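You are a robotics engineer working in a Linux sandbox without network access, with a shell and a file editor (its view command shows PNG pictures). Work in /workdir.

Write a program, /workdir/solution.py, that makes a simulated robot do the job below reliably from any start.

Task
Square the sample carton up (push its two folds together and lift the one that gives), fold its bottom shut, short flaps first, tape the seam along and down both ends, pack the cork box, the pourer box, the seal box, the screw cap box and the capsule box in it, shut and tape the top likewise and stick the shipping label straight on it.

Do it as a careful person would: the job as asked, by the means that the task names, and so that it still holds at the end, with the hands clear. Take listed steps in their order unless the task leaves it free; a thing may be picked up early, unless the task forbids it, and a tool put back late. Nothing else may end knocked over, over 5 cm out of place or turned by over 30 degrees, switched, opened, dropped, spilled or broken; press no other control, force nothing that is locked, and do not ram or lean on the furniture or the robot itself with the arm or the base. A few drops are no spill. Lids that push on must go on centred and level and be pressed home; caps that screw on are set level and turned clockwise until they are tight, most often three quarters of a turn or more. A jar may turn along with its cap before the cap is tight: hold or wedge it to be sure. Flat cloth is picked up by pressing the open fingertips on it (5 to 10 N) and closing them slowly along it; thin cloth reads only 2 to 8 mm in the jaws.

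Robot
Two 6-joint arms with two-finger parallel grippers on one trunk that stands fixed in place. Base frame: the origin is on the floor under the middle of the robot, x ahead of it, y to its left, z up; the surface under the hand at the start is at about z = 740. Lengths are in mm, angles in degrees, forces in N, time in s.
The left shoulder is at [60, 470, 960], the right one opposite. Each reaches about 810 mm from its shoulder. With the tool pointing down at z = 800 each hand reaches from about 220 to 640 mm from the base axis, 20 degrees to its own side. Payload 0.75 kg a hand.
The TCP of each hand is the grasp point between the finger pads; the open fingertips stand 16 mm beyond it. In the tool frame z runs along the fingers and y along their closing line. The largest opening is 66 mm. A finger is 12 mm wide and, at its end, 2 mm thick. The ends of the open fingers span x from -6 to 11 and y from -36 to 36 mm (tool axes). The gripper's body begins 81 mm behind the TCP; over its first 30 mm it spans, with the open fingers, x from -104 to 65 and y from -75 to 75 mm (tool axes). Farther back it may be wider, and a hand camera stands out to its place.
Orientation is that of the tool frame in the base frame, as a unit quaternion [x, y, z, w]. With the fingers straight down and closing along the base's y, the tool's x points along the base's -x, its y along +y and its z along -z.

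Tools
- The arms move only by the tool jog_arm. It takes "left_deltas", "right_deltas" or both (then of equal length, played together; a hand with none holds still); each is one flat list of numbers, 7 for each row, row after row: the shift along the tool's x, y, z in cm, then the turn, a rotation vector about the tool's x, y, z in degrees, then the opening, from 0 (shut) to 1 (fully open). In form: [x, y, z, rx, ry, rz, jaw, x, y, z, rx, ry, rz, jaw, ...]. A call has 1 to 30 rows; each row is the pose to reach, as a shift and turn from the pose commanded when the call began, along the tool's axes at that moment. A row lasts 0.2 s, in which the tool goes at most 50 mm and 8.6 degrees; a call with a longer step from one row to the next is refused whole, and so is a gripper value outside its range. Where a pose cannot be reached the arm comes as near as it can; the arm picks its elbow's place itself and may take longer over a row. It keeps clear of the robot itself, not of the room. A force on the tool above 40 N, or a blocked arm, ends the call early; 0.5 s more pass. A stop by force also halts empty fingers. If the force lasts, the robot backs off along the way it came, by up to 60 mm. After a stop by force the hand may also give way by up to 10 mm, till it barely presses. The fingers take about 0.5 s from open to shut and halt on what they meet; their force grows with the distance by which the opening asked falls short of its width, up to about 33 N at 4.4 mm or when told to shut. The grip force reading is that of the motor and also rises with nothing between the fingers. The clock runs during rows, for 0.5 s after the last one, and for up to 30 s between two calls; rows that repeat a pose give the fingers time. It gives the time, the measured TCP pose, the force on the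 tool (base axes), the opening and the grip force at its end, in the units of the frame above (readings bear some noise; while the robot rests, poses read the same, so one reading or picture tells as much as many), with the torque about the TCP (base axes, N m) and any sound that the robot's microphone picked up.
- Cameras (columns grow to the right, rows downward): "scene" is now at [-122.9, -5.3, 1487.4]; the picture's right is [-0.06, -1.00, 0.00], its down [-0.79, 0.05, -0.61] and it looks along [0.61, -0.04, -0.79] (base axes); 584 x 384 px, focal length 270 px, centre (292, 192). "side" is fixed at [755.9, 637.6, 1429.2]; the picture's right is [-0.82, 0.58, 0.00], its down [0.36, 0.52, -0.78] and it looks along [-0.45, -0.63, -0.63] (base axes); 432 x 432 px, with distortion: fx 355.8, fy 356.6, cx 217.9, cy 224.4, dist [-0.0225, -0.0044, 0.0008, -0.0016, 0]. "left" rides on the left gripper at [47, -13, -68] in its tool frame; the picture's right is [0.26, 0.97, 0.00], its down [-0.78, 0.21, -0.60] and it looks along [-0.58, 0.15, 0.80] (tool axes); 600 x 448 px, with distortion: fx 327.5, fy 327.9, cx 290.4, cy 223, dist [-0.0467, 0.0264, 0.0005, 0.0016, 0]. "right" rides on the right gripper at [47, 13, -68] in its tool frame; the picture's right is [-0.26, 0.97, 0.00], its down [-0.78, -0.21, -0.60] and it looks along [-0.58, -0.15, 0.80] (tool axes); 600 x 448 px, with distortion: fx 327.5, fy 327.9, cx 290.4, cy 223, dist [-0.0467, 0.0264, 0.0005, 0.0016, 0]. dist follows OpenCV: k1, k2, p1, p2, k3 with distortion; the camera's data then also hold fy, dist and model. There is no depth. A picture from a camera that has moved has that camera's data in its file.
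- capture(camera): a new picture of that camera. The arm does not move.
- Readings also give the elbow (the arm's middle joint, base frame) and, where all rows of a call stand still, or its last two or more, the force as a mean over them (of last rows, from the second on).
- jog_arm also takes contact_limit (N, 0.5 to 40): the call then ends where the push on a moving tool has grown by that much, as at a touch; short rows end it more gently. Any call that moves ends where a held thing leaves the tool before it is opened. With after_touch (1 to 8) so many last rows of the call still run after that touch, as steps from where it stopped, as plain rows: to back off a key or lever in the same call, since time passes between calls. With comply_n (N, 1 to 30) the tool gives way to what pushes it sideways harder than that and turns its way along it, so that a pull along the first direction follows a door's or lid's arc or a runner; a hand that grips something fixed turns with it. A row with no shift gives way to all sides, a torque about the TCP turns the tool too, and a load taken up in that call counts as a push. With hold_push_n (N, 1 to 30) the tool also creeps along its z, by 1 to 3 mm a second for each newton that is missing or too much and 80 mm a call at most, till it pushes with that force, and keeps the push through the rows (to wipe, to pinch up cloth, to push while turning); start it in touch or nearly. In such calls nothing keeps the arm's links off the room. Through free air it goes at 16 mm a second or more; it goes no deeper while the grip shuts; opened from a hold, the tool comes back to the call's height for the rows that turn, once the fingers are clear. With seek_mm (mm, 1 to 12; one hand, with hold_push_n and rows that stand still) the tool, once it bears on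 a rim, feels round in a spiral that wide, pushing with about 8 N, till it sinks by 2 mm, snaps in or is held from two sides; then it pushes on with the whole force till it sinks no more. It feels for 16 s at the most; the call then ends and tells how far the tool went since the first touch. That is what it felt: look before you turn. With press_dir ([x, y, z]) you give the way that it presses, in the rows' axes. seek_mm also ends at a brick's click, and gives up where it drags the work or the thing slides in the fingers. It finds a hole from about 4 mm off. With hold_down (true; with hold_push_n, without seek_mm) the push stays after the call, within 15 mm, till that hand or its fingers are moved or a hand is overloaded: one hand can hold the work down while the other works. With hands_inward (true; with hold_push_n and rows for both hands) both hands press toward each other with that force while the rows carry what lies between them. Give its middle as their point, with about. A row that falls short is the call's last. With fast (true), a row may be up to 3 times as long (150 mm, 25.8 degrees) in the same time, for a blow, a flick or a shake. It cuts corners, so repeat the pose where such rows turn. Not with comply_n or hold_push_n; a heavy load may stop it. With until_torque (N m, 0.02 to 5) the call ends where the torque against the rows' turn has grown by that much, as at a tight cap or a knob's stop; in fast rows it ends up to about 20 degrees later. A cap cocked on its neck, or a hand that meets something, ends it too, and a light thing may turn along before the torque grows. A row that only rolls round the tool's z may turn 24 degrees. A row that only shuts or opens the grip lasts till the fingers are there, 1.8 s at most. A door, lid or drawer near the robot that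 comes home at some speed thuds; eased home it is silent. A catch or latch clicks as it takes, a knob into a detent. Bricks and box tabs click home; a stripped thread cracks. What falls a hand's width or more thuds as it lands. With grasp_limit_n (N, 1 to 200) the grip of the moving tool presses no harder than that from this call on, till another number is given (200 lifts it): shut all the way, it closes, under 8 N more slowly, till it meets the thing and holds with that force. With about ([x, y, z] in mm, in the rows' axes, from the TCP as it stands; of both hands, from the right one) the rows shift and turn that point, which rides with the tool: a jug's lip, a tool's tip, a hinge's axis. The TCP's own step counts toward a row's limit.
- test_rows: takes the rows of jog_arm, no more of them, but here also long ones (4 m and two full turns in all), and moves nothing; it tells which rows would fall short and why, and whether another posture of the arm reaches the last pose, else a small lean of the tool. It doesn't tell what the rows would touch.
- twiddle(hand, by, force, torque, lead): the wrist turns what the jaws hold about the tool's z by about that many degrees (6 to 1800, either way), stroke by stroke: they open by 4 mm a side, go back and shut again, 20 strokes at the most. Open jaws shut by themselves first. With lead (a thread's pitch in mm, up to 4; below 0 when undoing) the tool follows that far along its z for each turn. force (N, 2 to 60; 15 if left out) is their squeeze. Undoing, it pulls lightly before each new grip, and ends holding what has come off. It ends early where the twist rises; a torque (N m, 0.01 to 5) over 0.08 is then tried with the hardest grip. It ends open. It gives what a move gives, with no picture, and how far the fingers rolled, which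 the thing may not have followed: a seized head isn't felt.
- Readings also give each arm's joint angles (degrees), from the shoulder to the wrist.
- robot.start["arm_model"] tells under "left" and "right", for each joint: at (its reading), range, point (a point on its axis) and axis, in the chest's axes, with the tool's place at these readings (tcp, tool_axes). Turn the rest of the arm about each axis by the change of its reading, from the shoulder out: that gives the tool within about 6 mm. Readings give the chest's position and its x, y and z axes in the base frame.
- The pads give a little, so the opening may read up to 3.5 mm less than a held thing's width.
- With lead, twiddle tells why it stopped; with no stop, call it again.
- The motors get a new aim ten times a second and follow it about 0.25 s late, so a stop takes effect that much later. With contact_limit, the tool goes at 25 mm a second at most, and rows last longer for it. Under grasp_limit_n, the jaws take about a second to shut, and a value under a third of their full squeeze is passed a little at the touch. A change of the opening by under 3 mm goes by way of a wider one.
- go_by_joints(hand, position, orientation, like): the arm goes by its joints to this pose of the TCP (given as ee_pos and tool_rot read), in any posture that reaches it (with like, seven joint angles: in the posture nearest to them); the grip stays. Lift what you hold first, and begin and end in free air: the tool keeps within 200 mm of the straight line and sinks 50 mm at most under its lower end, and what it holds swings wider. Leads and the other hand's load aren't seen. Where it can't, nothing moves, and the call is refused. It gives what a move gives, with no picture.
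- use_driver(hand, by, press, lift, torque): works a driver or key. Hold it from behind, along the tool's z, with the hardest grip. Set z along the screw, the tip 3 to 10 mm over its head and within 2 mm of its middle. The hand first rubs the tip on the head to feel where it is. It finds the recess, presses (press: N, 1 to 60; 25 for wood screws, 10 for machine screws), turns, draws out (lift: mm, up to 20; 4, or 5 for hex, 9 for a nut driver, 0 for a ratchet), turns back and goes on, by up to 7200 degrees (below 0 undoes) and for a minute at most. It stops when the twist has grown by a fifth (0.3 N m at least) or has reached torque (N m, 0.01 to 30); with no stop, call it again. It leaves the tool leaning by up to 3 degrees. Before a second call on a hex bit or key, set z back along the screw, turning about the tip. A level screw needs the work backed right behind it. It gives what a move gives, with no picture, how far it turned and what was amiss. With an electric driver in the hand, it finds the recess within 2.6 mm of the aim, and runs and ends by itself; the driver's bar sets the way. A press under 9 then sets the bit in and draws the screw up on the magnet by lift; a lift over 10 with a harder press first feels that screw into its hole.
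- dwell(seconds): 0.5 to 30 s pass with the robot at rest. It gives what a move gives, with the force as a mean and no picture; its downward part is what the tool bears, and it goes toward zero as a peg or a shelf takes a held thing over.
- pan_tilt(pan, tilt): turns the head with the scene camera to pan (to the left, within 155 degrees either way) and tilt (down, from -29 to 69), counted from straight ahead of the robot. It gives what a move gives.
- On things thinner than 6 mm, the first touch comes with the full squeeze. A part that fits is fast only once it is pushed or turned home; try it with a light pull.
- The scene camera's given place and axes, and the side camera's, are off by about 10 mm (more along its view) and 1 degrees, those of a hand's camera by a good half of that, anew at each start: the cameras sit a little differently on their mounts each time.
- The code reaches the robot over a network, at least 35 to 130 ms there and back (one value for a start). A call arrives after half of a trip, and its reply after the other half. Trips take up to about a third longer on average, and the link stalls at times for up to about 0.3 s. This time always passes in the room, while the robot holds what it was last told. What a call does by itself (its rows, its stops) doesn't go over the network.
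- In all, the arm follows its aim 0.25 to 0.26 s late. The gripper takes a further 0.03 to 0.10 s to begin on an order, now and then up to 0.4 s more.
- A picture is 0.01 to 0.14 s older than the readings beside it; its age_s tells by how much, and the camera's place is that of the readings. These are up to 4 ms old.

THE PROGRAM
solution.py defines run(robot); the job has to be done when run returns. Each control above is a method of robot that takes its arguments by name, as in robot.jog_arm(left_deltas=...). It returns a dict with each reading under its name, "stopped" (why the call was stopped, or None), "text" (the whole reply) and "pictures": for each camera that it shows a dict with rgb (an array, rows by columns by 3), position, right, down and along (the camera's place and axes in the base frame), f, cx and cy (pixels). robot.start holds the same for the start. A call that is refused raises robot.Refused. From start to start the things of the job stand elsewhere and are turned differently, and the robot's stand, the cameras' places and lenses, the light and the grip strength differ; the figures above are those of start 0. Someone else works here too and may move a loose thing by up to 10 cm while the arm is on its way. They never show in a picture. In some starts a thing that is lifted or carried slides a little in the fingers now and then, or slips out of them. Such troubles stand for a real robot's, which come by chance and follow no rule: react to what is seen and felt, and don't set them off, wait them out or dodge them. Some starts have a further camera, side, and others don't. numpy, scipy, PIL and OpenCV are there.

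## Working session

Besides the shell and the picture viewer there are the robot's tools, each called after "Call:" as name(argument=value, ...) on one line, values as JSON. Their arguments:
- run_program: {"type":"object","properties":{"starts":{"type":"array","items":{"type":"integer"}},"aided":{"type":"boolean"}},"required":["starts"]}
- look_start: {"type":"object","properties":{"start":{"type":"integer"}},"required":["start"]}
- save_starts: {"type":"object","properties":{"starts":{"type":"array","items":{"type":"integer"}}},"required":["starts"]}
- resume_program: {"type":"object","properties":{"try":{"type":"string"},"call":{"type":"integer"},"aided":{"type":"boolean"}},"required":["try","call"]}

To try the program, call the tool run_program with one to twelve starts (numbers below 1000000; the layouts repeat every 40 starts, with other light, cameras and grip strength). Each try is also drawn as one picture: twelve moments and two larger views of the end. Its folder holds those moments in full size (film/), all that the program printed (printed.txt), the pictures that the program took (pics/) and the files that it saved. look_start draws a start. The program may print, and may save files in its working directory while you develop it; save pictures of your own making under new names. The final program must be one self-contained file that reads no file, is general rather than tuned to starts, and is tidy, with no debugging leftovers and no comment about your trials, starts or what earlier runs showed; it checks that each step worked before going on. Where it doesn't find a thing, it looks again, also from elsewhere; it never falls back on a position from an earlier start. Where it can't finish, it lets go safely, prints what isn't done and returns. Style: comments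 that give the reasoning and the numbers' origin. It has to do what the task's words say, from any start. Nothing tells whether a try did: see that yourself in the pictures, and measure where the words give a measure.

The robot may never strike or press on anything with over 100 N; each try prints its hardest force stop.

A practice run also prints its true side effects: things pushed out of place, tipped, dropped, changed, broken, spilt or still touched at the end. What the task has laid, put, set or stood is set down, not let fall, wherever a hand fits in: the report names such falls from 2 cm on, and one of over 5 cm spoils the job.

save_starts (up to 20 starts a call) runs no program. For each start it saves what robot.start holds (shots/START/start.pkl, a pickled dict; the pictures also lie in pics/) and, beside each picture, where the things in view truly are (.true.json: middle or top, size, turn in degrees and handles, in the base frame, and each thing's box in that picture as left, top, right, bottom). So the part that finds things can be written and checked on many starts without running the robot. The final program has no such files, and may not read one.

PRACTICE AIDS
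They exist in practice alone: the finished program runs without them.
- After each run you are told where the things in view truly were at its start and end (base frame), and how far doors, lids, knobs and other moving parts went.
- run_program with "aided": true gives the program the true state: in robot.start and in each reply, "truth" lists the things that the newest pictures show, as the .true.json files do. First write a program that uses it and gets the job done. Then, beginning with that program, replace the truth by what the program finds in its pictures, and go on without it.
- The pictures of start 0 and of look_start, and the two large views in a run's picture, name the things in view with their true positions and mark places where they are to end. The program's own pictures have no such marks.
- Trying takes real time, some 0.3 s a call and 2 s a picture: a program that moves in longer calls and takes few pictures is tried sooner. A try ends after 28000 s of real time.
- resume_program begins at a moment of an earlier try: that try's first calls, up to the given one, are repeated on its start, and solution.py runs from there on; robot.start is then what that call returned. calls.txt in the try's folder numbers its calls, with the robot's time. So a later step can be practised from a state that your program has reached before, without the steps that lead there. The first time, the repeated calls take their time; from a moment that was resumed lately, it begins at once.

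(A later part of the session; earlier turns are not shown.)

```bash
cd /workdir; cat src/arms.py src/body.py src/plan.py src/carry.py src/flaps.py
```

```text
from kin import *
from collections import namedtuple
from itertools import product

HANDS = ("left", "right")
STIFF = np.array([90.0, 135.0, 120.0, 35.0, 55.0, 10.0])
RUB = np.radians([0.08, 0.23, 0.22, 0.12, 0.13, 0.12])

Row = namedtuple("Row", "goal way sent jaw push")
Stop = namedtuple("Stop", "pose push jaw", defaults=(None, None, None))
FREE = np.zeros(3)

class Stuck(Exception):
    pass

def sag(hand, q):
    T, P, A = fk(hand, q, True)
    lever = lambda v, j: np.cross(v, UP) @ A[j]
    up, fore, z = unit(P[2] - P[0]), unit(P[3] - P[2]), T[:3, 2]
    return np.radians([0, 0.81 * lever(up, 1) + 0.72 * lever(fore, 1) + 0.14 * lever(z, 1),
                       0.33 * lever(fore, 2) + 0.15 * lever(z, 2), 0.5 * lever(z, 3), 0.2 * lever(z, 4), 0])

class Arms:
    def __init__(self, robot):
        self.robot, self.last, self.calls = robot, robot.start, 0
        self.offset = {h: np.zeros(6) for h in HANDS}
        self.goal = {h: self.joints(h) for h in HANDS}
        self.sent = {h: fk(h, self.goal[h]) for h in HANDS}
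        self.way = {h: np.zeros(6) for h in HANDS}
        self.trim = {h: np.zeros(6) for h in HANDS}
        self.load = {h: None for h in HANDS}
        self.push = {h: np.zeros(3) for h in HANDS}
        self.point = {h: np.array([0, 0, 16.0]) for h in HANDS}
        self.jaw = {h: 1.0 for h in HANDS}

    def call(self, name, **kw):
        self.calls += 1
        reply = getattr(self.robot, name)(**kw)
        if "left_ee_pos" in reply:
            self.last = reply
        return reply

    def read_joints(self, h):
        q = q_of(h, self.last[h + "_joint angles"])
        err = np.r_[self.last[h + "_ee_pos"] + SHOULDER[h] - RATED_SHOULDER[h] - fk(h, q)[:3, 3], 0, 0, 0]
        J = jac(h, q) * np.array([1, 1, 1, 500, 500, 500])[:, None]
        return q + np.linalg.solve(J.T @ J + 2e4 * np.eye(6), J.T @ err)

    def recalibrate(self, h, offset, shift):
        self.goal[h] = self.goal[h] + offset - self.offset[h]
        self.sent[h] = shifted(self.sent[h], RATED_SHOULDER[h] + shift - SHOULDER[h])
        self.offset[h], SHOULDER[h] = offset, RATED_SHOULDER[h] + shift

    def joints(self, h):
        return self.read_joints(h) + self.offset[h]

    def tcp(self, h):
        return fk(h, self.joints(h))

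    def want(self, h):
        return fk(h, self.goal[h])

    def opening(self, h):
        return self.last[h + "_opening"]

    def command(self, h, q, way, push):
        R, J = fk(h, q)[:3, :3], jac(h, q)
        give = lambda force, point: J.T @ np.r_[force, np.cross(R @ point, force)] * 1e-3 / STIFF
        weight, at = self.load[h] or (0, np.zeros(3))
        borne = sag(h, q) + give(weight * UP, at)
        return fk(h, q - self.offset[h] + self.trim[h] + borne + give(push, self.point[h]) + way * (RUB + 0.42 * np.abs(borne)))

    def play(self, paths, jaws=None, hold=0, pushes=None, **opts):
        """paths: hand -> true joint angles, row by row; jaws and pushes: hand -> one value, or one for each row."""
        jaws, pushes = jaws or {}, pushes or {}
        hands = [h for h in HANDS if h in paths or h in jaws or h in pushes]
        rows = {h: [] for h in hands}
        last = {h: Row(self.goal[h], self.way[h], self.sent[h], self.jaw[h], self.push[h]) for h in hands}
        lists = {h: (paths.get(h) or [self.goal[h]], np.atleast_1d(jaws.get(h, self.jaw[h])), np.atleast_2d(pushes.get(h, self.push[h]))) for h in hands}
        for i in range(max(len(values) for h in hands for values in lists[h]) + hold):
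            new = {}
            for h in hands:
                q, jaw, push = (values[min(i, len(values) - 1)] for values in lists[h])
                way = np.clip(last[h].way + (q - last[h].goal) / np.radians(0.12), -1, 1)
                new[h] = Row(q, way, self.command(h, q, way, push), float(jaw), push)
            parts = max(int(np.ceil(max(d / 48, a / 8.3, 1e-6))) for d, a in (gap(last[h].sent, new[h].sent) for h in hands))
            for h, f in product(hands, np.arange(1, parts + 1) / parts):
                rows[h].append(new[h]._replace(goal=last[h].goal + f * (new[h].goal - last[h].goal), sent=blend(last[h].sent, new[h].sent, f)))
            last = new
        for a in range(0, len(rows[hands[0]]), 30):
            deltas = {}
            for h in hands:
                steps = [(inv(self.sent[h]) @ row.sent, row.jaw) for row in rows[h][a:a + 30]]
                deltas[h + "_deltas"] = [float(x) for D, jaw in steps for x in (*D[:3, 3] / 10, *Rot.from_matrix(D[:3, :3]).as_rotvec(degrees=True), jaw)]
            reply = self.call("jog_arm", **deltas, **opts)
            for h in hands:
                self.goal[h], self.way[h], self.sent[h], self.jaw[h], self.push[h] = rows[h][a:a + 30][-1]
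            self.report(reply)
            if reply["stopped"]:
                for h in hands:
                    self.way[h], self.push[h] = np.zeros(6), np.zeros(3)
                    self.resync(h)
                return reply["stopped"]

    def resync(self, h):
        self.goal[h], self.trim[h] = self.joints(h), np.zeros(6)
        self.sent[h] = self.command(h, self.goal[h], self.way[h], self.push[h])

    def report(self, reply):
        extra = [l for l in reply["text"].split("\n") if not l.startswith(("t:", "left_", "left joints", "right_", "right joints", "chest", "head", "stops so", "stopped in"))]
        if extra or reply["stopped"]:
            print("call", self.calls, reply["stopped"], extra)

    def move(self, step=25.0, deg=7.0, hold=0, **ways):
        """Lead the hands in step through their stops (poses or Stops). A row covers `step` mm, `deg` degrees, 3 N or a quarter of the jaws' travel at most."""
        ways = {h: [w if isinstance(w, Stop) else Stop(w) for w in (way if isinstance(way, list) else [way])] for h, way in ways.items()}
        now = {h: Stop(self.want(h), self.push[h], self.jaw[h]) for h in ways}
        paths, pushes, jaws = ({h: [] for h in ways} for _ in range(3))
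        for stops in zip(*ways.values()):
            to = {h: Stop(*(old if new is None else new for old, new in zip(now[h], stop))) for h, stop in zip(ways, stops)}
            rows = max(max(*np.divide(gap(now[h].pose, to[h].pose), (step, deg)), np.linalg.norm(to[h].push - now[h].push) / 3,
                           abs(to[h].jaw - now[h].jaw) * 4, 0.01) for h in ways)
            for h, f in product(ways, np.linspace(0, 1, int(np.ceil(rows - 1e-6)) + 1)[1:]):
                q = self.joints_for(h, blend(now[h].pose, to[h].pose, f))
                if np.abs(q - (paths[h] or [self.goal[h]])[-1]).max() > 0.9:
                    raise Stuck(f"the {h} wrist would have to flip")
                paths[h].append(q)
                pushes[h].append(now[h].push + f * (to[h].push - now[h].push))
                jaws[h].append(now[h].jaw + f * (to[h].jaw - now[h].jaw))
            now = to
        return self.play(paths, jaws, hold, pushes)

    def joints_for(self, h, T):
        q = ik(h, T)
        if q is None or margin(q - self.offset[h]) < -1:
            raise Stuck(f"the {h} hand cannot reach {T[:3, 3].round()}")
        return q

    def grip(self, hold=3, opts={}, **jaws):
        return self.play({}, jaws, hold, **opts)

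    def settle(self, *hands, tol=1.0):
        for _ in range(3 if tol > 0.7 else 6):
            off = [h for h in hands if gap(self.tcp(h), self.want(h))[0] > tol]
            if not off:
                return
            for h in off:
                self.trim[h] = self.trim[h] + 0.8 * (self.goal[h] - self.joints(h))
            self.play({h: [self.goal[h]] for h in off}, hold=1)
from kin import *
from scipy.spatial.distance import cdist

TABLE = 740.0

def lattice(*ranges, step=15.0):
    axes = [np.linspace(a, b, max(2, int(np.ceil(abs(b - a) / step)) + 1)) for a, b in ranges]
    P = np.stack(np.meshgrid(*axes, indexing="ij"), -1).reshape(-1, 3)
    return P[np.any((P == P.min(0)) | (P == P.max(0)), 1)]

def finger_points():
    P = []
    for z in (16, 8, -2, -12, -23, -34, -45, -57):
        f = min((16 - z) / 61, 1)
        for x in np.linspace(-4 - 21 * f, 9 + 16 * f, 2 if f < 0.2 else 3):
            P += [[x, 0, z], [x, 2 + 25 * f, z]]
    return np.array(P)

FINGER = finger_points()
PALM = np.vstack([lattice((-22, 22), (-76, 76), (-92, -68), step=24), lattice((45, 65), (-22, 22), (-92, -64), step=22),
                  lattice((-112, -65), (-25, 25), (-135, -92), step=25), lattice((-65, 45), (-15, 15), (-125, -95), step=30),
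                  lattice((-32, 32), (-36, 36), (-230, -92), step=36)])
LINK_RADIUS = 32.0

def hand_points(opening, spare=0):
    """The gripper's skin in the tool frame, without the last `spare` mm of the fingers."""
    F = FINGER[FINGER[:, 2] <= 16 - spare] + [0, opening / 2, 0]
    return np.vstack([F, F * [1, -1, 1], PALM])

def link_points(hand, q):
    P = fk(hand, q, True)[1]
    return np.vstack([np.linspace(P[2], P[3], 9), np.linspace(P[0], P[2], 5)[1:-1]])

def skin(blocks, step=20.0):
    return np.vstack([apply(T, lattice(*[(-s / 2, s / 2) for s in size], step=step)) for T, size in blocks])

class Blocks:
    """Upright or turned cuboids, each a (pose of its middle, size)."""
    def __init__(self, blocks):
        self.axes = np.hstack([T[:3, :3] for T, _ in blocks])
        self.origin = np.hstack([T[:3, 3] @ T[:3, :3] for T, _ in blocks])
        self.half = np.hstack([size for _, size in blocks]) / 2

    def distances(self, P):
        d = (np.abs(P @ self.axes - self.origin) - self.half).reshape(len(P), -1, 3)
        out = np.maximum(d, 0)
        return np.sqrt(np.einsum("ijk,ijk->ij", out, out)) + np.minimum(d.max(2), 0)

    def distance(self, P):
        return self.distances(P).min()

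FIXED = [(pose([600, 0, TABLE - 50]), [1000, 2400, 100]), (pose([-100, 0, 783]), [500, 1300, 100]),
         (pose([-190, 0, 1200]), [120, 120, 800]), (pose([30, 470, 875]), [190, 130, 90]), (pose([30, -470, 875]), [190, 130, 90])]

LENGTH, WIDTH, FLAP, CARD = 244.0, 173.0, 86.0, 3.2
LONG_WALL, SHORT_WALL = 101.0, 94.0
BOTTOM_UP, UPRIGHT = FLAP + LONG_WALL, CARD / 2 + LONG_WALL

class Carton:
    """The opened carton standing on the table. u runs along the seam, away from the left arm; v across it; z up from the long flaps' creases.
    skew: how far its corners are from square."""
    def __init__(self, x, y, yaw, rim, flaps=(0, 0, 0, 0), skew=0):
        self.x, self.y, self.yaw, self.rim, self.flaps, self.skew = x, y, yaw, rim, tuple(flaps), skew
        self.T = pose([x, y, TABLE + rim], yawed(yaw))
        self.u, self.v = self.T[:3, 0], self.T[:3, 1]

    def at(self, u, v, z):
        return apply(self.T, [u, v, z])

    def folded(self, *flaps):
        return Carton(self.x, self.y, self.yaw, self.rim, flaps)

    def placed(self, x, y, yaw, skew=0):
        return Carton(x, y, yaw, self.rim, self.flaps, skew)

    def hinge(self, k):
        """Frame on the crease of flap k (0, 1: short at -u, +u; 2, 3: long at -v, +v): x along it, y inward, z up."""
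        across = yawed(-self.skew)[:, 1] * WIDTH / 2
        p, a = (((-LENGTH / 2, 0, -3.5), -90 - self.skew), ((LENGTH / 2, 0, -3.5), 90 - self.skew), (-across, 0), (across, 180))[k]
        return self.T @ pose(p, yawed(a))

    def on_flap(self, k, angle, r, along=0, off=0):
        """The point on the outer face of flap k, r from its crease, when the flap is folded in by that angle; `along` is its v or u."""
        return apply(self.hinge(k) @ pose([0, 0, 0], rx(np.radians(-angle))), [along * (-1, 1, 1, -1)[k], -CARD / 2 - off, r])

    def blocks(self):
        out = []
        for k, angle in enumerate(self.flaps):
            H, width, depth = self.hinge(k), (WIDTH, LENGTH)[k > 1], self.rim - 3.5 * (k < 2)
            out.append((H @ pose([0, 0, -depth / 2]), [width, CARD, depth]))
            out.append((H @ pose([0, 0, 0], rx(np.radians(-angle))) @ pose([0, 0, FLAP / 2]), [width - 4, CARD, FLAP]))
        return out

# Gun frame: origin in the roller's middle, x along the handle toward the roller, y to the side where the tape runs, z along the roller.
ROLLER = 12.0
GUN = ([(pose([-229, -34, 0]), [132, 22, 28]), (pose([-26, -10, 0]), [60, 36, 56])]
       + [(pose([-103, -61, 0], yawed(a)), [99, 41, 58]) for a in (0, 45, 90, 135)])
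from arms import *
from body import *

REACH = 580.0
OTHER = {"left": "right", "right": "left"}
REST = {"left": np.radians([-10, -35, 105, 0, 75, 0]), "right": np.radians([10, -35, 105, 0, 75, 0])}

def best_of(options, rate, enough=12.0):
    """The first of the options (best liked first) with enough reserve, or else the one with the most; returns the reserve and the option."""
    top, best = -99, None
    for option in options:
        value = rate(option, top)
        if value > top:
            top, best = value, option
        if top >= enough:
            break
    return top, best

def least(value, floor, checks):
    """The least of value and what the checks give; they are costly, so it stops once that is down to the floor."""
    for check in checks:
        if value > floor:
            value = min(value, check())
    return value

class Mover(Arms):
    def __init__(self, robot):
        super().__init__(robot)
        self.things = {}
        self.held = {h: np.zeros((0, 3)) for h in HANDS}

    def room(self, skip=(), **instead):
        things = {**self.things, **instead}
        return Blocks(FIXED + [b for name, blocks in things.items() if name not in skip for b in blocks])

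    def shape(self, h, opening=None, spare=0):
        return np.vstack([hand_points(66 * self.jaw[h] if opening is None else opening, spare), self.held[h]])

    def ease(self, h, poses):
        """The least reserve, in degrees or half-millimetres, that the arm has in joint travel and reach along these poses."""
        worst, last = 99.0, None
        for T in poses:
            q, d = ik(h, T), np.linalg.norm(wrist(h, T))
            if q is None or (last is not None and np.abs(q - last).max() > 1.6):
                return -50 - abs(d - 400) / 10
            worst, last = min(worst, margin(q - self.offset[h]), (REACH - d) / 1.5, (d - 215) / 2), q
        return worst

    def clearance(self, h, q, shape, room):
        return min(room.distance(apply(fk(h, q), shape)), room.distance(link_points(h, q)) - LINK_RADIUS)

    def apart(self, h, q, shape, q2=None):
        o = OTHER[h]
        q2 = self.goal[o] if q2 is None else q2
        mine, its = apply(fk(h, q), shape), apply(fk(o, q2), self.shape(o))
        a, b = link_points(h, q), link_points(o, q2)
        return min(cdist(mine, its).min() - 4, cdist(mine, b).min() - LINK_RADIUS, cdist(a, its).min() - LINK_RADIUS, cdist(a, b).min() - 2 * LINK_RADIUS)

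    def rate(self, h, poses, shape, rooms, floor=-99, other=None):
        worst = self.ease(h, poses)
        for i, T in enumerate(poses):
            if worst < max(floor, -40):
                break
            q = ik(h, T)
            worst = min(worst, self.clearance(h, q, shape, rooms[i] if isinstance(rooms, list) else rooms) - 3)
< truncated lines 312-328 >
...), self.apart(h, q, shape) - 5)
        ends = [(fk(h, q)[:3, 3], free(q) - 1.5) for q in (start, goal)]

        def leg(a, b):
            reach = np.abs(b - a) @ [600, 600, 450, 200, 250, 120]
            for q in np.linspace(a, b, int(reach / 22) + 3)[1:-1]:
                need = min([22] + [gap_ + 0.15 * np.linalg.norm(fk(h, q)[:3, 3] - p) for p, gap_ in ends])
                if free(q) < need or margin(q - self.offset[h]) < -1:
                    return False
            return True

        def ways_out(q):
            T = fk(h, q)
            for up, back in ((0, 0), (50, 0), (30, 50), (110, 20), (80, 90), (190, 60)):
                via = ik(h, shifted(backed(T, back), up * UP))
                if via is not None and np.abs(via - q).max() < 1.2 and (up == 0 or leg(q, via)):
                    yield via
            for lift in (20, 40):
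                via = q - np.radians([0, lift, 0, 0, 0, 0])
                if leg(q, via):
                    yield via

        if leg(start, goal):
            return [goal]
        outs, ins = list(ways_out(start)), list(ways_out(goal))
        for a, b in sorted(((a, b) for a in outs for b in ins), key=lambda ab: np.abs(np.diff([start, *ab, goal], axis=0)).max(1).sum()):
            if leg(a, b):
                return [a, b, goal]
        rng = np.random.default_rng(0)
        for k in range(60):
            a, b = outs[rng.integers(len(outs))], ins[rng.integers(len(ins))]
            via = np.r_[REST[h][:3], (a + b)[3:] / 2] + np.radians(rng.normal(0, 1, 6) * [35, 15, 20, 30, 20, 30]) * (k > 0)
            if free(via) > 22 and leg(a, via) and leg(via, b):
                return [a, via, b, goal]
        raise Stuck(f"the {h} arm finds no free way to {fk(h, goal)[:3, 3].round()}")

    def go(self, h, target, jaw=None, pace=1.0, skip=()):
        goal = target if np.ndim(target) == 1 else ik(h, target)
        if goal is None or margin(goal - self.offset[h]) < -1:
            raise Stuck(f"the {h} hand cannot reach {np.round(target[:3, 3])}")
        if gap(self.tcp(h), self.want(h))[0] > 9:
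            self.resync(h)
        self.trim[h] = np.zeros(6)
        path = [self.goal[h]]
        for q in self.route(h, goal, 66 * max(self.jaw[h], jaw or 0), skip):
            n = np.ceil(max(np.degrees(np.abs(q - path[-1])).max() / 7.5, gap(fk(h, q), fk(h, path[-1]))[0] / 42) / pace)
            path += list(np.linspace(path[-1], q, int(n) + 1)[1:])
        if len(path) > 1:
            path[-1:] = [0.75 * path[-1] + 0.25 * path[-2], path[-1]]
        stopped = self.play({h: path[1:] or path}, {} if jaw is None else {h: jaw})
        if stopped:
            raise Stuck(f"the {h} arm met something on its way: {stopped}")
from look import *

SIDE = {"left": -1, "right": 1}
CLASP = {"left": 1.0, "right": 0.25}
SQUEEZE = 7.0

def middle(C):
    """The frame in the middle of the four walls, square to the end walls."""
    return C.T @ pose([0, 0, -LONG_WALL / 2], yawed(-C.skew))

def clasp(h, M, tilt, roll, out=0, high=0, skew=0):
    """Both open fingertips on the end wall on this hand's side."""
    wall = SIDE[h] * (LENGTH / 2 * yawed(skew)[:, 0] + [CARD / 2 + out + 6.5 * abs(sind(tilt)), 0, 0])
    return M @ tip_at(wall + high * UP, aimed(90 + 90 * SIDE[h], tilt, roll))

def poses_of(stops):
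    return [stop.pose for stop in stops]

Carry = namedtuple("Carry", "frames skews tilts high result")

def shifting(C, x, y, yaw, skew=0):
    """Lift it a little and set it down there; on the way the end walls are led to this skew."""
    to = C.placed(x, y, yaw)
    a, b, share = middle(C), middle(to), np.linspace(0, 1, 9)
    return Carry([a] + [shifted(blend(a, b, f), 12 * UP) for f in share] + [b], np.r_[C.skew, C.skew + np.minimum(2 * share, 1) * (skew - C.skew), skew],
                 [(t, t, t) for t in (35, 42, 28, 50, 58, 15)], 0, to)

def overturning(C, to):
    """Turn it about its seam toward the robot and set it down as `to`."""
    frames = [middle(C)]
    for f in np.linspace(0, 1, 19):
        z = np.interp(f, [0, 0.15, 0.55, 1], [155, 180, 180, UPRIGHT - LONG_WALL / 2 + 25])
        x, y, yaw = np.add([C.x, C.y, C.yaw], f * np.subtract([to.x, to.y, to.yaw], [C.x, C.y, C.yaw]))
        frames.append(pose([x, y, TABLE + z], yawed(yaw) @ rx(np.pi * f)))
    frames.append(shifted(frames[-1], -27 * UP))
    return Carry(frames, np.zeros(21), [(a, m, -b) for b in (38, 44, 30) for a in (25, 40, 10) for m in (0, -15, 15, -30, 30)], -12, to)

def carry_way(h, carry, roll, tilts):
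    frames, n = carry.frames, len(carry.frames)
    t = np.interp(np.degrees(np.arccos(np.clip([M[2, 2] for M in frames], -1, 1))), [0, 90, 180], tilts)
    steps = [(0, 30, 0), (0, 0, 0)] + [(i, -1, SQUEEZE) for i in range(n)] + [(-1, 2, 0), (-1, 30, 0)]
    return [Stop(clasp(h, frames[i], t[i], roll, out, carry.high, carry.skews[i]), -SIDE[h] * force * frames[i][:3, 0]) for i, out, force in steps]

class Carrier(Looker):
    def lead(self, what, **kw):
        if self.move(**kw):
            raise Stuck(f"{what} does not give")

    def approach(self, plan, jaws, frame, look):
        """Go to the start of the ways that plan() gives and look again, since things get moved. Returns the ways, put right by what is seen."""
        for _ in range(5):
            ways, before = plan(), frame()
            for h in ways:
                first = ways[h][0]
                self.go(h, first.pose if isinstance(first, Stop) else first, jaw=jaws[h])
            self.settle(*ways, tol=2)
            if look(self.glance(*ways)) < 12:
                D = frame() @ inv(before)
                return {h: [w._replace(pose=w.pose if w.pose is None else D @ w.pose) if isinstance(w, Stop) else D @ w for w in way] for h, way in ways.items()}
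        raise Stuck("things keep moving away")

    def follow(self, name, h, views):
        off = self.spot(name, views)
        if off is None:
            self.seek(name, h)
        return np.inf if off is None else off

    def follow_carton(self, views):
        off = self.spot_carton(views)
        for h in HANDS:
            if off is None:
                views = views[1:] + [self.peek(h, self.carton.at(0, 0, 0), (330, 480))]
                off = self.spot_carton([self.view("scene")] + views)
        if off is None:
            raise Stuck("the carton is not standing as it should")
        return off

    def carry_options(self, h, C, carry, room):
        own = Blocks([(inv(carry.frames[0]) @ T, size) for T, size in C.blocks()])
        shape, stub = hand_points(66 * CLASP[h]), hand_points(66 * CLASP[h], 45)

        def rate(option, floor):
            gaps = [own.distance(apply(clasp(h, np.eye(4), t, option[0], 0, carry.high, C.skew), stub)) for t in option[1]]
            return min(min(gaps) + 4, self.rate(h, poses_of(carry_way(h, carry, *option)), shape, room, floor))

        return [(roll, t) for t in carry.tilts for roll in (0, 180)], rate

    def carry(self, make):
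        """Clasp the standing carton by its end walls and lead it as make(carton) says."""
        def plan():
            carry, room = make(self.carton), self.room(["carton"])
            return {h: carry_way(h, carry, *self.choose("carry the carton", *self.carry_options(h, self.carton, carry, room))) for h in HANDS}

        ways = self.approach(plan, CLASP, lambda: self.carton.T, self.follow_carton)
        for part, step in ((slice(0, 3), 10), (slice(3, -3), 18), (slice(-3, -2), 8), (slice(-2, None), 10)):
            self.lead("the carton", **{h: ways[h][part] for h in HANDS}, step=step, deg=6)
            self.watch("carrying")
        self.place(make(self.carton).result)
        self.follow_carton(self.glance(*HANDS))

    def watch(self, tag):
        pass
from square import *

SPRUNG = (87, 87, 48, 48)
FINGER_U, FINGER_PITCH = 96.0, 49.0
TURNED, SLACK = 52.0, 21.0

def fingers_inward(C, h, over, pitch=FINGER_PITCH, roll=0):
    return turn(C.u, roll) @ aimed(C.yaw - C.skew + 90 + 90 * SIDE[h], pitch, 180 * over)

def on_short_flap(C, h, over, angle, r, v, off=0, pitch=FINGER_PITCH):
    """The open fingertips on the short flap at this hand's end, r from its crease; the middle between them is at v."""
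    x = np.interp(angle - pitch, [-15, 15], [9, -4] if over else [-4, 9])
    torque = np.interp(angle, [0, 12, 90], [0, 50, 105]) * (off == 0)
    return Stop(tip_at(C.on_flap(SIDE[h] > 0, angle, r, v, off), fingers_inward(C, h, over, pitch), x), (-SIDE[h] * cosd(angle) * C.u - sind(angle) * UP) * torque / r, 1.0)

def tucking_way(C, h, over):
    """Both open fingertips push the short flap in: one near its middle, one toward the corner that is still a little sharp."""
    def at(angle, off=0):
        D = C.placed(C.x, C.y, C.yaw, np.interp(angle, [0, 20], [C.skew, 0]))
        return on_short_flap(D, h, over, angle, np.interp(angle, [0, 90], [56, 43]), 20 * SIDE[h], off, 37)

    return [at(0, 35), at(0, 8)] + [at(angle) for angle in np.linspace(0, 100, 11)] + [at(80), at(55, 1), at(35, 25)]

def on_long_flap(C, h, side, over, angle, r=53.5, off=0, u=FINGER_U):
    """The left hand's outer fingertip on the long flap on this side, or the right hand's shut ones, which lean outward to clear it."""
    R, jaw = (fingers_inward(C, h, over), 1.0) if h == "left" else (fingers_inward(C, h, over, 58, -14 * side), 0.0)
    T = tip_at(C.on_flap(2 + (side > 0), angle, r, SIDE[h] * u, off), R, x=-4 if over else 9, y=(35 * jaw - 2) * np.sign(side * C.v @ R[:, 1]))
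    return Stop(T, (-side * cosd(angle) * C.v - sind(angle) * UP) * (0.5 + angle / 30) * (off == 0), jaw)

def flap_way(C, h, side, over):
    """The jaws come astride the long flap on this side and the inner finger folds the short flap down. They clamp the long flap and turn it in,
    bring it back to where it is slack, and then push it shut."""
    C, rest = C.folded(), max(C.flaps[SIDE[h] > 0] - 10, 0)
    short = lambda angle, off=0: on_short_flap(C, h, over, angle, np.interp(angle, [0, 80], [48, LENGTH / 2 - FINGER_U]), side * WIDTH / 2, off)
    turned = lambda angle: swung(short(91).pose, C.at(0, side * WIDTH / 2, 0), C.u, side * angle)
    long = lambda *at, **kw: on_long_flap(C, h, side, over, *at, **kw)
    if h == "left":
        out, u = [long(SLACK, 28, 24), long(SLACK, off=12)], FINGER_U
    else:
        out, u = [Stop(shifted(turned(SLACK), 48 * C.u + 6 * UP)), long(SLACK, off=22, u=145), long(SLACK, off=16, u=50)], 50
    return dict(short=[Stop(shifted(short(rest, 12).pose, (28 + rest / 3) * SIDE[h] * C.u + 15 * UP)), short(rest, 12)] + [short(a) for a in np.linspace(rest, 91, 10)],
                turn=[Stop(turned(a)) for a in np.linspace(0, TURNED, 4)[1:]],
                out=[Stop(turned(SLACK), FREE), Stop(turned(SLACK), jaw=1.0 if h == "left" else 0.4)] + out,
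                long=[long(a, u=u) for a in np.linspace(SLACK, 90, 8)])

def pressing_way(C, over):
    """The left hand comes down astride the seam, a fingertip on each long flap."""
    on = on_long_flap(C.folded(), "left", 1, over, 90).pose
    return [Stop(shifted(on, z * UP), -force * UP, 1.0) for z, force in ((90, 0), (55, 0), (40, 1), (0, 6), (0, 10))]

class Folder(Squarer):
    def best_flap_style(self, C, h, side, room):
        """The left hand works on this side of the seam and clamps its long flap, the right one on the other."""
        poses = lambda style: [stop.pose for part in flap_way(C, h, *style).values() for stop in part]
        return best_of([(-SIDE[h] * side, over) for over in (0, 1)], lambda style, floor: self.rate(h, poses(style), hand_points(66), room, floor))

    def lagging(self, *hands):
        return max(gap(self.tcp(h), self.want(h))[0] for h in hands)

    def best_tuck(self, C, h, room):
        return best_of((0, 1), lambda over, floor: self.rate(h, poses_of(tucking_way(C, h, over)), hand_points(66), room, floor))

    def tuck(self):
        plan = lambda: {h: tucking_way(self.carton, h, self.best_tuck(self.carton, h, self.room(["carton"]))[1]) for h in HANDS}
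        self.approach(plan, dict(left=1.0, right=1.0), lambda: self.carton.T, self.follow_carton)
        way = plan()
        for part in (slice(0, 5), slice(5, 9), slice(9, 13), slice(13, None)):
            self.lead("a short flap", **{h: way[h][part] for h in HANDS}, step=7)
            self.watch("tuck")
        self.place(self.carton.folded(52, 52, 0, 0))
        self.follow_carton(self.glance(*HANDS))

    def fold_flaps(self):
        # The hands press on the two corners that are still a little sharp, which squares the carton; overturning swaps them.
        side, style = 1 if self.carton.rim == UPRIGHT else -1, {}

        def plan():
            for h in HANDS:
                style[h] = self.best_flap_style(self.carton, h, side, self.room(["carton"]))[1]
            return {h: flap_way(self.carton, h, *style[h])["short"][:1] for h in HANDS}

        self.approach(plan, dict(left=1.0, right=1.0), lambda: self.carton.T, self.follow_carton)
        C, way = self.carton.folded(), {h: flap_way(self.carton, h, *style[h]) for h in HANDS}
        self.lead("a short flap", **{h: way[h]["short"] for h in HANDS}, step=7)
        self.watch("down")
        self.settle(*HANDS, tol=2)
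        self.watch("settled")
        self.lead("a long flap", **{h: Stop(jaw=0.0) for h in HANDS}, hold=2)
        self.watch("clamped")
        self.lead("a long flap", **{h: way[h]["turn"] for h in HANDS}, deg=5)
        self.watch("turned")
        for h in ("right", "left"):
            self.lead("a long flap", **{h: way[h]["out"][:2]}, deg=5, hold=1)
            self.watch("opened")
            self.trim[h] = np.zeros(6)
            self.lead("a long flap", **{h: way[h]["out"][2:] + way[h]["long"][:4]}, step=12)
            self.watch("50")
            if self.lagging(h) > 18:
                raise Stuck("the flaps jam")
            self.lead("a long flap", **{h: way[h]["long"][4:] + [Stop(push=-10 * UP)]}, step=7)
            self.watch("90")
        self.lead("a long flap", right=[Stop(push=FREE), shifted(self.want("right"), 90 * UP + 40 * C.u)], step=20)
        self.watch("off")
        self.place(C.folded(90, 90, 90, 90))

    def best_press(self, C, room):
        return best_of((0, 1), lambda over, floor: self.rate("left", poses_of(pressing_way(C, over)), hand_points(66), room, floor))

    def press_shut(self):
        plan = lambda: {"left": pressing_way(self.carton, self.best_press(self.carton, self.room(["carton"]))[1])}
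        self.lead("the long flaps", **self.approach(plan, dict(left=1.0), lambda: self.carton.T, self.follow_carton), step=8)
        self.place(self.carton.folded(90, 90, 90, 90))
        self.watch("pressed")

    def unhand(self, *flaps):
        """Take the left hand off the flaps, which are then expected to stand like this."""
        self.lead("the flaps", left=[Stop(push=FREE), shifted(self.want("left"), 90 * UP)], step=14)
        self.place(self.carton.folded(*flaps))
        self.follow_carton(self.glance(*HANDS))
```

```bash
cd /workdir; cat src/look.py src/shapes.py; cat runs/072_start10/ck.txt; grep -n "" runs/072_start10/calls.txt | sed -n 244,256p | cut -c1-160
```

```text
from plan import *
from shapes import *
from scipy.spatial import ConvexHull

PARKED = {"left": np.radians([35, -25, 100, 0, 75, 0]), "right": np.radians([-35, -25, 100, 0, 75, 0])}
PLATFORM = lattice((0, 158), (-700, 700), (833, 836), step=25)

def stated(picture):
    return pose(picture["position"], np.column_stack([picture[key] for key in ("right", "down", "along")]))

def nudge(x):
    return pose(x[:3], Rot.from_rotvec(x[3:], degrees=True).as_matrix())

def ball(P, radius):
    return (np.asarray(P)[:, None] + radius * np.vstack([np.eye(3), -np.eye(3), 0.58 * cuboid((2, 2, 2))])).reshape(-1, 3)

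def travel(a, b):
    """How far apart two places (x, y, yaw) are, in mm at about 60 mm from their middle."""
    return np.hypot(a[0] - b[0], a[1] - b[1]) + abs(wrap(a[2] - b[2], 180))

class Looker(Mover):
    def __init__(self, robot):
        super().__init__(robot)
        self.casts, self.askew, self.where, self.carton = {}, np.eye(4), {}, None
        self.mount = {h: inv(self.tcp(h)) @ stated(self.call("capture", camera=h)["pictures"][h]) for h in HANDS}

    def put(self, name, x):
        self.where[name], self.things[name] = np.array(x, float), bulk(name, x)

    def take(self, name):
        del self.where[name], self.things[name]

    def place(self, C):
        self.carton, self.things["carton"] = C, C.blocks()

    def blockers(self, camera):
        clusters = [PLATFORM]
        for h in HANDS:
            T, joints, _ = fk(h, self.joints(h), True)
            finger = ball(FINGER + [0, self.opening(h) / 2, 0], 4 if h == camera else 9)
            clusters += [apply(T, finger), apply(T, finger * [1, -1, 1])]
            if h != camera:
                clusters += [apply(T, ball(PALM, 12)), ball(joints[2:4], 62), ball(joints[1:3], 62), ball([joints[0] - 110 * UP], 110)]
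        return clusters

    def view(self, camera):
        picture = self.call("capture", camera=camera)["pictures"][camera]
        T = self.tcp(camera) @ self.mount[camera] if camera in HANDS else stated(picture) @ self.askew
        view = View(picture, T, self.blockers(camera), self.casts, camera)
        view.joints = self.joints(camera) if camera in HANDS else None
        self.keep(view, picture)
        return view

    def keep(self, view, picture):
        pass

    def eyeing(self, h, target, azimuth, pitch, distance, roll):
        """The posture in which this hand's camera looks at the target, if the arm can take it with room to spare."""
        R = aimed(heading(target - SHOULDER[h]) + azimuth, pitch, roll - 90)
        T = pose(target - distance * R[:, 2], R) @ inv(self.mount[h])
        return ik(h, T) if self.ease(h, [T]) > 12 else None

    def outlooks(self, h, target, distances, gap_, count):
        rng, room, shape, pool = np.random.default_rng(self.calls), self.room(), self.shape(h), []
        for azimuth, pitch, distance, roll in rng.uniform([-75, 28, distances[0], -180], [75, 88, distances[1], 180], (4000, 4)):
            q = self.eyeing(h, np.asarray(target, float), azimuth, pitch, distance, roll)
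            if q is not None and self.clearance(h, q, shape, room) > gap_ and self.apart(h, q, shape) > gap_ + 20:
                pool.append(q)
            if len(pool) == count:
                break
        if not pool:
            raise Stuck(f"the {h} hand's camera cannot get a view of {np.round(target)}")
        return pool

    def peek(self, h, target, distances=(230, 380)):
        self.go(h, min(self.outlooks(h, target, distances, 45, 40), key=lambda q: np.abs(q - self.goal[h]).max()))
        return self.view(h)

    def tour(self, h, target, count):
        """Views of the target from postures as unlike each other as may be, taken in an order that keeps the ways short."""
        pool = self.outlooks(h, target, (240, 480), 65, 120)
        unlike = cdist(*[np.multiply(pool, [2, 2, 2, 1, 1.5, 0.7])] * 2)
        chosen, views = [unlike.sum(0).argmax()], []
        while len(chosen) < count:
            chosen.append(unlike[chosen].min(0).argmax())
        while chosen:
            chosen.sort(key=lambda k: -np.abs(pool[k] - self.goal[h]).max())
            self.go(h, pool[chosen.pop()])
            views.append(self.view(h))
        return views

    def park(self, *hands):
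        for h in hands or HANDS:
            self.go(h, PARKED[h], jaw=1.0)

    def aim_head(self, target):
        eye = np.subtract(target, self.robot.start["pictures"]["scene"]["position"])
        self.call("pan_tilt", pan=float(heading(eye)), tilt=float(min(68, np.degrees(np.arctan2(-eye[2], np.hypot(*eye[:2]))))))

    def calibrate(self, views):
        """Fit the arms' and cameras' errors so that all views agree on the flat carton's outline."""
        arm = [2, 0.5, 0.5, 4, 1.5, 1, 4, 4, 4, 4, 6, 0.5, 0.5, 0.5]
        part = {"left": slice(9, 23), "right": slice(23, 37)}
        given, rough = [view.T for view in views], self.where["flat carton"]

        def camera(view, T, x):
            if view.camera not in HANDS:
                return T @ nudge(x[3:9])
            e = x[part[view.camera]]
            return shifted(fk(view.camera, view.joints + np.radians(e[:6])), [*e[6:8], 0]) @ self.mount[view.camera] @ nudge(e[8:])

        fit = refine(views, lambda x: moved(on_table(rough + x[:3]), THINGS["flat carton"].parts), np.zeros(37),
                     np.array([60, 60, 10, 10, 10, 20, 1, 1, 1] + 2 * arm), (70, 35, 14, 5, 2.5), lambda x: [camera(*pair, x) for pair in zip(views, given)])
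        self.note("calibration", np.round(fit.x[[9, 12, 13, 19, 23, 26, 27, 33]], 1), fit.support * 100)
        if fit.support < 0.8:
            return False
        self.askew = self.askew @ nudge(fit.x[3:9])
        for h in HANDS:
            e = fit.x[part[h]]
            self.recalibrate(h, self.offset[h] + np.radians(e[:6]), SHOULDER[h] - RATED_SHOULDER[h] + [*e[6:8], 0])
            self.mount[h] = self.mount[h] @ nudge(e[8:])
        self.put("flat carton", rough + fit.x[:3])
        return True

    def uncluttered(self, view, name):
        """The view without what may be taken for this thing, or stands in front of it."""
        P = np.r_[self.where[name][:2], TABLE + 20] if name in self.where else None
        nearer = lambda blocks: P is not None and Blocks(blocks).distance(np.linspace(view.T[:3, 3], P, 40)) < 50
        alike = {"capsule": ("label", "leaflet"), "label": ("leaflet",), "gun": ("leaflet",)}.get(name, ())
        return view.behind([apply(T, cuboid(np.add(size, 6))) for other, blocks in self.things.items() for T, size in blocks
                            if other in alike or other == "carton" and nearer(blocks)])

    def spot(self, name, views, sure=0.5):
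        """Bring the thing's place up to date from these views; returns how far off it was, or None if they don't show it."""
        thing, old = THINGS[name], self.where.get(name)
        views = [self.uncluttered(view, name) for view in views]
        fit = old is not None and refine(views, lambda x: moved(on_table(x), thing.parts), old, np.array([15, 15, 15.0]))
        if not fit or fit.support < 0.7:
            area = thing.area if old is None else old[:2, None] + [-140, 140]
            fit = max([f for f in (fit, find(views, thing.parts, area, thing.yaws, around=thing.around)) if f], key=lambda f: f.support, default=None)
        self.note("spot " + name, fit and np.round(fit.x), fit and fit.support * 100)
        if not fit or fit.support < sure:
            return None
        if old is None:
            self.put(name, fit.x)
            return np.inf
        self.put(name, [*fit.x[:2], old[2] + wrap(fit.x[2] - old[2], 180)])
        return travel(old, fit.x)

    def fit_carton(self, views, blocks, guesses, leeway):
        """Fit a carton made of blocks(the rest of x) at the place x[:3], from each guess in turn; if it isn't there, look up to 140 mm around."""
        shape, first, best = lambda x: moved(on_table(x), cardboard(blocks(x[3:]))), np.array(guesses[0], float), Fit(None, -1, None)

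        def starts():
            yield from guesses
            for place in candidates(views, cardboard(blocks(first[3:])), first[:2, None] + [-140, 140], first[2] + np.arange(-45, 46, 5), 2):
                yield np.r_[place, first[3:]]

        for x in starts():
            best = max(best, refine(views, shape, x, np.array([15, 15, 10, *leeway]), (25, 10, 5, 2.5)), key=lambda fit: fit.support)
            if best.support > 0.72:
                break
        self.note("carton", np.round(best.x, 1), best.support * 100)
        return best

    def spot_carton(self, views):
        """Bring the standing carton's place up to date, and note how its flaps stand."""
        C = self.carton
        limp = C.rim == BOTTOM_UP and not any(C.flaps)
        guesses = [[C.x, C.y, C.yaw + more, C.skew + more, *C.flaps] for more in (0, 10, 20)[:1 + 2 * limp]]
        fit = self.fit_carton(views, lambda x: [(shifted(T, -TABLE * UP), size) for T, size in Carton(0, 0, 0, C.rim, x[1:], x[0]).blocks()],
                              guesses, [8 if limp else 2, 5, 5, 5, 5])
        if fit.support < 0.5:
            return None
        self.place(C.placed(*fit.x[:4]))
        self.flaps_seen = fit.x[4:]
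        return travel([C.x, C.y, C.yaw], fit.x) + abs(C.yaw - fit.x[2])

    def glance(self, *hands):
        return [self.view(camera) for camera in ("scene", *hands)]

    def seek(self, name, h):
        """Find a thing with the scene camera and this hand's, from other places if need be."""
        (x0, x1), (y0, y1) = THINGS[name].area
        rng, known = np.random.default_rng(0), self.where.pop(name, None)
        for k in range(6):
            target = known[:2] if k < 2 and known is not None else rng.uniform([max(x0, 280), max(y0, -100 if h == "left" else -700)], [min(x1, 560), min(y1, 380)])
            if self.spot(name, [self.peek(h, [*target, TABLE + 20], (280, 460)), self.view("scene")]) is not None:
                return
        raise Stuck(f"the {name} is nowhere to be seen")

    def map_table(self, views):
        """The table's outline: the hull of the largest patch that shows its colour."""
        cell, low = 8.0, np.array([120.0, -900.0])
        grid = low + cell * np.moveaxis(np.indices((100, 185)), 0, -1)
        kinds = np.array([view.kinds_at(np.dstack([grid, np.full(grid.shape[:2], TABLE)])) for view in views])
        blue = (kinds == KINDS.index("table")).sum(0) > np.isin(kinds, [KINDS.index(kind) for kind in ("dark", "grey")]).sum(0)
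        _, patches, stats, _ = cv2.connectedComponentsWithStats(cv2.morphologyEx(blue.astype(np.uint8), cv2.MORPH_OPEN, np.ones((3, 3))))
        areas = stats[:, cv2.CC_STAT_AREA]
        self.rims = ConvexHull(grid[(patches > 0) & (areas[patches] > 0.1 * areas[1:].max())]).equations

    def inside_table(self, P):
        return -(np.atleast_2d(P)[:, :2] @ self.rims[:, :2].T + self.rims[:, 2]).max()

    def survey(self):
        self.things = {"unseen": [(pose([820, -290, 870]), [500, 700, 280]), (pose([500, -100, 770]), [700, 1400, 100])]}
        self.aim_head([440, -130, TABLE])
        self.park()
        for attempt in range(3):
            views = [self.view("scene")]
            if None in [self.spot(name, views, 0.2) for name in ("flat carton", "leaflet")]:
                self.aim_head([440, (-330, 70, -130)[attempt], TABLE])
                continue
            self.things["unseen"] = self.things["unseen"][-1:]
            for h in HANDS:
                views += self.tour(h, apply(on_table(self.where["flat carton"]), [85 - 70 * (h == "left"), 0, 0]), 10)
                self.park(h)
            if self.calibrate(views):
                break
        else:
            raise Stuck("the cameras do not agree on the carton")
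        views = [self.peek("left", [x, 220, TABLE], (330, 460)) for x in (300, 480)]
        self.park("left")
        views.append(self.view("scene"))
        self.map_table(views)
        for name in THINGS:
            if self.spot(name, views[-1:] if name in ("gun", "leaflet") else views) is None:
                self.seek(name, "right" if name in ("gun", "leaflet", "flat carton") else "left")
        del self.things["unseen"]
from sight import *

CARDBOARD = ("card", "tape")

HINGE = 3.7

def lying_blocks(angle):
    """The carton lying on a long wall, from that wall's middle, with its short walls at this angle (2 when flat): each wall, and its flaps."""
    A, B, side = np.array([-120, 0, HINGE]), np.array([120, 0, HINGE]), 170 * np.array([cosd(angle), 0, sind(angle)])
    blocks = []
    for p, q, height in ((A, B, LONG_WALL), (B, B + side, SHORT_WALL), (B + side, A + side, LONG_WALL), (A + side, A, SHORT_WALL)):
        T = pose((p + q) / 2, ry(-np.arctan2(q[2] - p[2], q[0] - p[0]))) @ pose([0, 0, -2.1])
        blocks += [(T, [np.linalg.norm(q - p) + more, height + flaps, CARD]) for more, flaps in ((1.2, 0), (-5.2, 2 * FLAP))]
    return blocks

def cardboard(blocks):
    return [Part(CARDBOARD, apply(T, cuboid(size))) for T, size in blocks]

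def drum(x, y, radius, low, high):
    return np.array([[x + radius * cosd(a), y + radius * sind(a), z] for a in range(0, 360, 15) for z in (low, high)])

def ground(*patches):
    return [Part(("table",), corners(xs, ys, (0, 1))) for xs, ys in patches]

BOXES = {"cork": (90, 50, 38), "pourer": (100, 48, 40), "seal": (70, 45, 34), "screw cap": (92, 50, 36), "capsule": (85, 42, 40)}
BOX_COLOURS = {"cork": ("red",), "pourer": ("blue",), "seal": ("green",), "screw cap": ("yellow",), "capsule": ("white", "grey")}
LABEL = (114.0, 76.0)

# parts: what is seen of it; area and yaws: where it is looked for; around: what has to show beside it.
Thing = namedtuple("Thing", "parts area yaws around", defaults=((),))
THINGS = {
    "flat carton": Thing(cardboard(lying_blocks(2)), ((200, 640), (-400, 120)), np.arange(-150, -29, 4)),
    "leaflet": Thing([Part(("white", "grey", *CARDBOARD), np.array([[x, y, z] for x, z in ((0, 0), (32, 60), (35, 66)) for y in (-210, 210)]), loose=(4, 5))],
                     ((520, 820), (-470, -80)), np.arange(-32, 33, 4), ground(((-40, -8), (-210, 210)), ((-20, 60), (225, 260)), ((-20, 60), (-260, -225)))),
    "label": Thing([Part(("white",), cuboid((*LABEL, 0.2)) + [0, 0, 75])], ((400, 780), (-150, 380)), np.arange(-78, 79, 6),
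                   [Part(("dark", "grey"), corners(xs, ys, (70, 75))) for xs, ys in (((62, 84), (-55, 55)), ((-30, 80), (43, 58)), ((-30, 80), (-58, -43)))]),
    "gun": Thing([Part(("red", "yellow", *CARDBOARD), drum(-103, 61, 53.5, 5, 54)), Part(("red",), corners((-295, -163), (23, 45), (15, 43)))],
                 ((400, 850), (-850, -330)), np.arange(-60, 73, 4)),
    **{name: Thing([Part(BOX_COLOURS[name], cuboid(size) + [0, 0, size[2] / 2])], ((150, 760), (-330, 500)), np.arange(0, 180, 10),
                   ground(((-size[0], size[0]), (-size[0], size[0]))) * (name == "capsule")) for name, size in BOXES.items()}}

def gun_frame(x):
    return on_table(x, 29) @ pose([0, 0, 0], np.diag([1, -1, -1]))

def bulk(name, x):
    """The blocks that a thing at (x, y, yaw) fills."""
    T = on_table(x)
    if name in BOXES:
        return [(on_table(x, BOXES[name][2] / 2), BOXES[name])]
    if name == "gun":
        return [(gun_frame(x) @ B, size) for B, size in GUN]
    if name == "label":
        return [(T @ pose([26, 0, 37.5]), [120, 122, 75]), (T @ pose([0, 0, 73]), [*LABEL, 4])]
    if name == "leaflet":
        return [(T @ pose([0, 0, 0], ry(np.radians(26))) @ pose([45, 0, 152]), [94, 426, 304])]
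    return [(T @ pose([85, 0, 7]), [412, 273, 14])]
072_start10_s5 call 222 t 355.2
072_start10_s6 call 240 t 377.7
072_start10_s7 call 248 t 393.1
072_start10_s8 call 302 t 502.1
244:244 387.2 s jog_arm
245:245 388.2 s jog_arm
246:246 389.1 s jog_arm
247:247 389.2 s capture
248:248 389.3 s capture
249:249 393.1 s jog_arm
250:250 393.2 s capture
251:251 396.8 s jog_arm
252:252 396.8 s capture
253:253 396.9 s capture
254:254 403.8 s jog_arm
255:255 409.2 s jog_arm
256:256 409.2 s capture
```

Call:
resume_program(try="072_start10", call=250, aided=true)

```text
start 10: the program ran to its end; ended at 503 s after 70 calls; force stops 0; side effects: none; picture: runs/074_start10/film.png
truly, at the start (base frame, mm): sample carton middle [414.0, -164.0, 742.0], turned -87.0 degrees; cork box middle [443.0, 165.0, 759.0], turned -163.0 degrees; sample carton inside top [369.0, -167.0, 828.0], turned -87.0 degrees; pourer box middle [429.0, 56.0, 760.0], turned -40.0 degrees; seal box middle [549.0, 268.0, 757.0], turned 93.0 degrees; screw cap box middle [306.0, 205.0, 758.0], turned 39.0 degrees; capsule box middle [380.0, 312.0, 760.0], turned 1.0 degrees; shipping label middle [603.0, 74.0, 815.0], turned -54.0 degrees; label feeder middle [624.0, 89.0, 777.0], turned -54.0 degrees; sample carton left bottom flap middle [322.0, -134.0, 749.0], turned to 0.0 degrees (shut 90.0, open 0.0); sample carton front bottom flap middle [320.0, -170.0, 742.0], turned to 0.0 degrees (shut 90.0, open 0.0); sample carton left wall middle [412.0, -129.0, 749.0], turned to 2.0 degrees (shut 90.0, open 0.0); sample carton left top flap middle [502.0, -124.0, 749.0], turned to 0.0 degrees (shut 90.0, open 0.0); sample carton back bottom flap middle [330.0, -339.0, 752.0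], turned to 0.0 degrees (shut 90.0, open 0.0); sample carton front top flap middle [508.0, -159.0, 742.0], turned to 0.0 degrees (shut 90.0, open 0.0); sample carton back wall middle [423.0, -334.0, 752.0], turned to 178.0 degrees (shut 90.0, open 0.0)
truly, at the end (base frame, mm): sample carton middle [311.0, -255.0, 876.0], turned -46.0 degrees; cork box middle [443.0, 165.0, 759.0], turned -163.0 degrees; sample carton inside top [373.0, -195.0, 921.0], turned -46.0 degrees; pourer box middle [457.0, 380.0, 760.0], turned 120.0 degrees; seal box middle [549.0, 268.0, 757.0], turned 93.0 degrees; screw cap box middle [306.0, 205.0, 758.0], turned 39.0 degrees; capsule box middle [380.0, 312.0, 760.0], turned 1.0 degrees; shipping label middle [603.0, 74.0, 815.0], turned -54.0 degrees; sample carton left bottom flap middle [319.0, -138.0, 923.0], turned to 90.0 degrees (shut 90.0, open 0.0); sample carton back bottom flap middle [405.0, -165.0, 927.0], turned to 90.3 degrees (shut 90.0, open 0.0); sample carton back wall middle [436.0, -135.0, 876.0], turned to 90.3 degrees (shut 90.0, open 0.0); sample carton left wall middle [289.0, -107.0, 876.0], turned to 89.7 degrees (shut 90.0, open 0.0); red tape gun middle [454.0, -695.0, 767.0], turned 70.0 degrees; sample carton front bottom flap middle [342.0, -225.0, 927.0], turned to 90.2 degrees (shut 90.0, open 0.0); sample carton right bottom flap middle [428.0, -252.0, 923.0], turned to 90.0 degrees (shut 90.0, open 0.0); sample carton back top flap middle [436.0, -135.0, 783.0], turned to 0.4 degrees (shut 90.0, open 0.0)
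truly, parts that move: sample carton left bottom flap turns from 90 (shut) to 0 (open) degrees: 0 at the start, 0 to 90 on the way, 90 at the end; sample carton front bottom flap turns from 90 (shut) to 0 (open) degrees: 0 at the start, 0 to 90.3 on the way, 90.2 at the end; sample carton left wall turns from 90 (shut) to 0 (open) degrees: 2 at the start, 2 to 89.9 on the way, 89.7 at the end; sample carton left top flap turns from 90 (shut) to 0 (open) degrees: 0 at the start, 0 to 0 on the way, 0 at the end; sample carton back bottom flap turns from 90 (shut) to 0 (open) degrees: 0 at the start, 0 to 90.3 on the way, 90.3 at the end; sample carton front top flap turns from 90 (shut) to 0 (open) degrees: 0 at the start, 0 to 0 on the way, 0 at the end; sample carton back wall turns from 90 (shut) to 0 (open) degrees: 178 at the start, 90.1 to 178 on the way, 90.3 at the end; sample carton right wall turns from 90 (shut) to 0 (open) degrees: 89.9 at the start, 89.7 to 89.9 on the way, 89.7 at the end
FAILED seal Stuck('the right arm met something on its way: stopped in row 25 (right hand): the held thing left the tool; the commanded pose is now the measured one')
```

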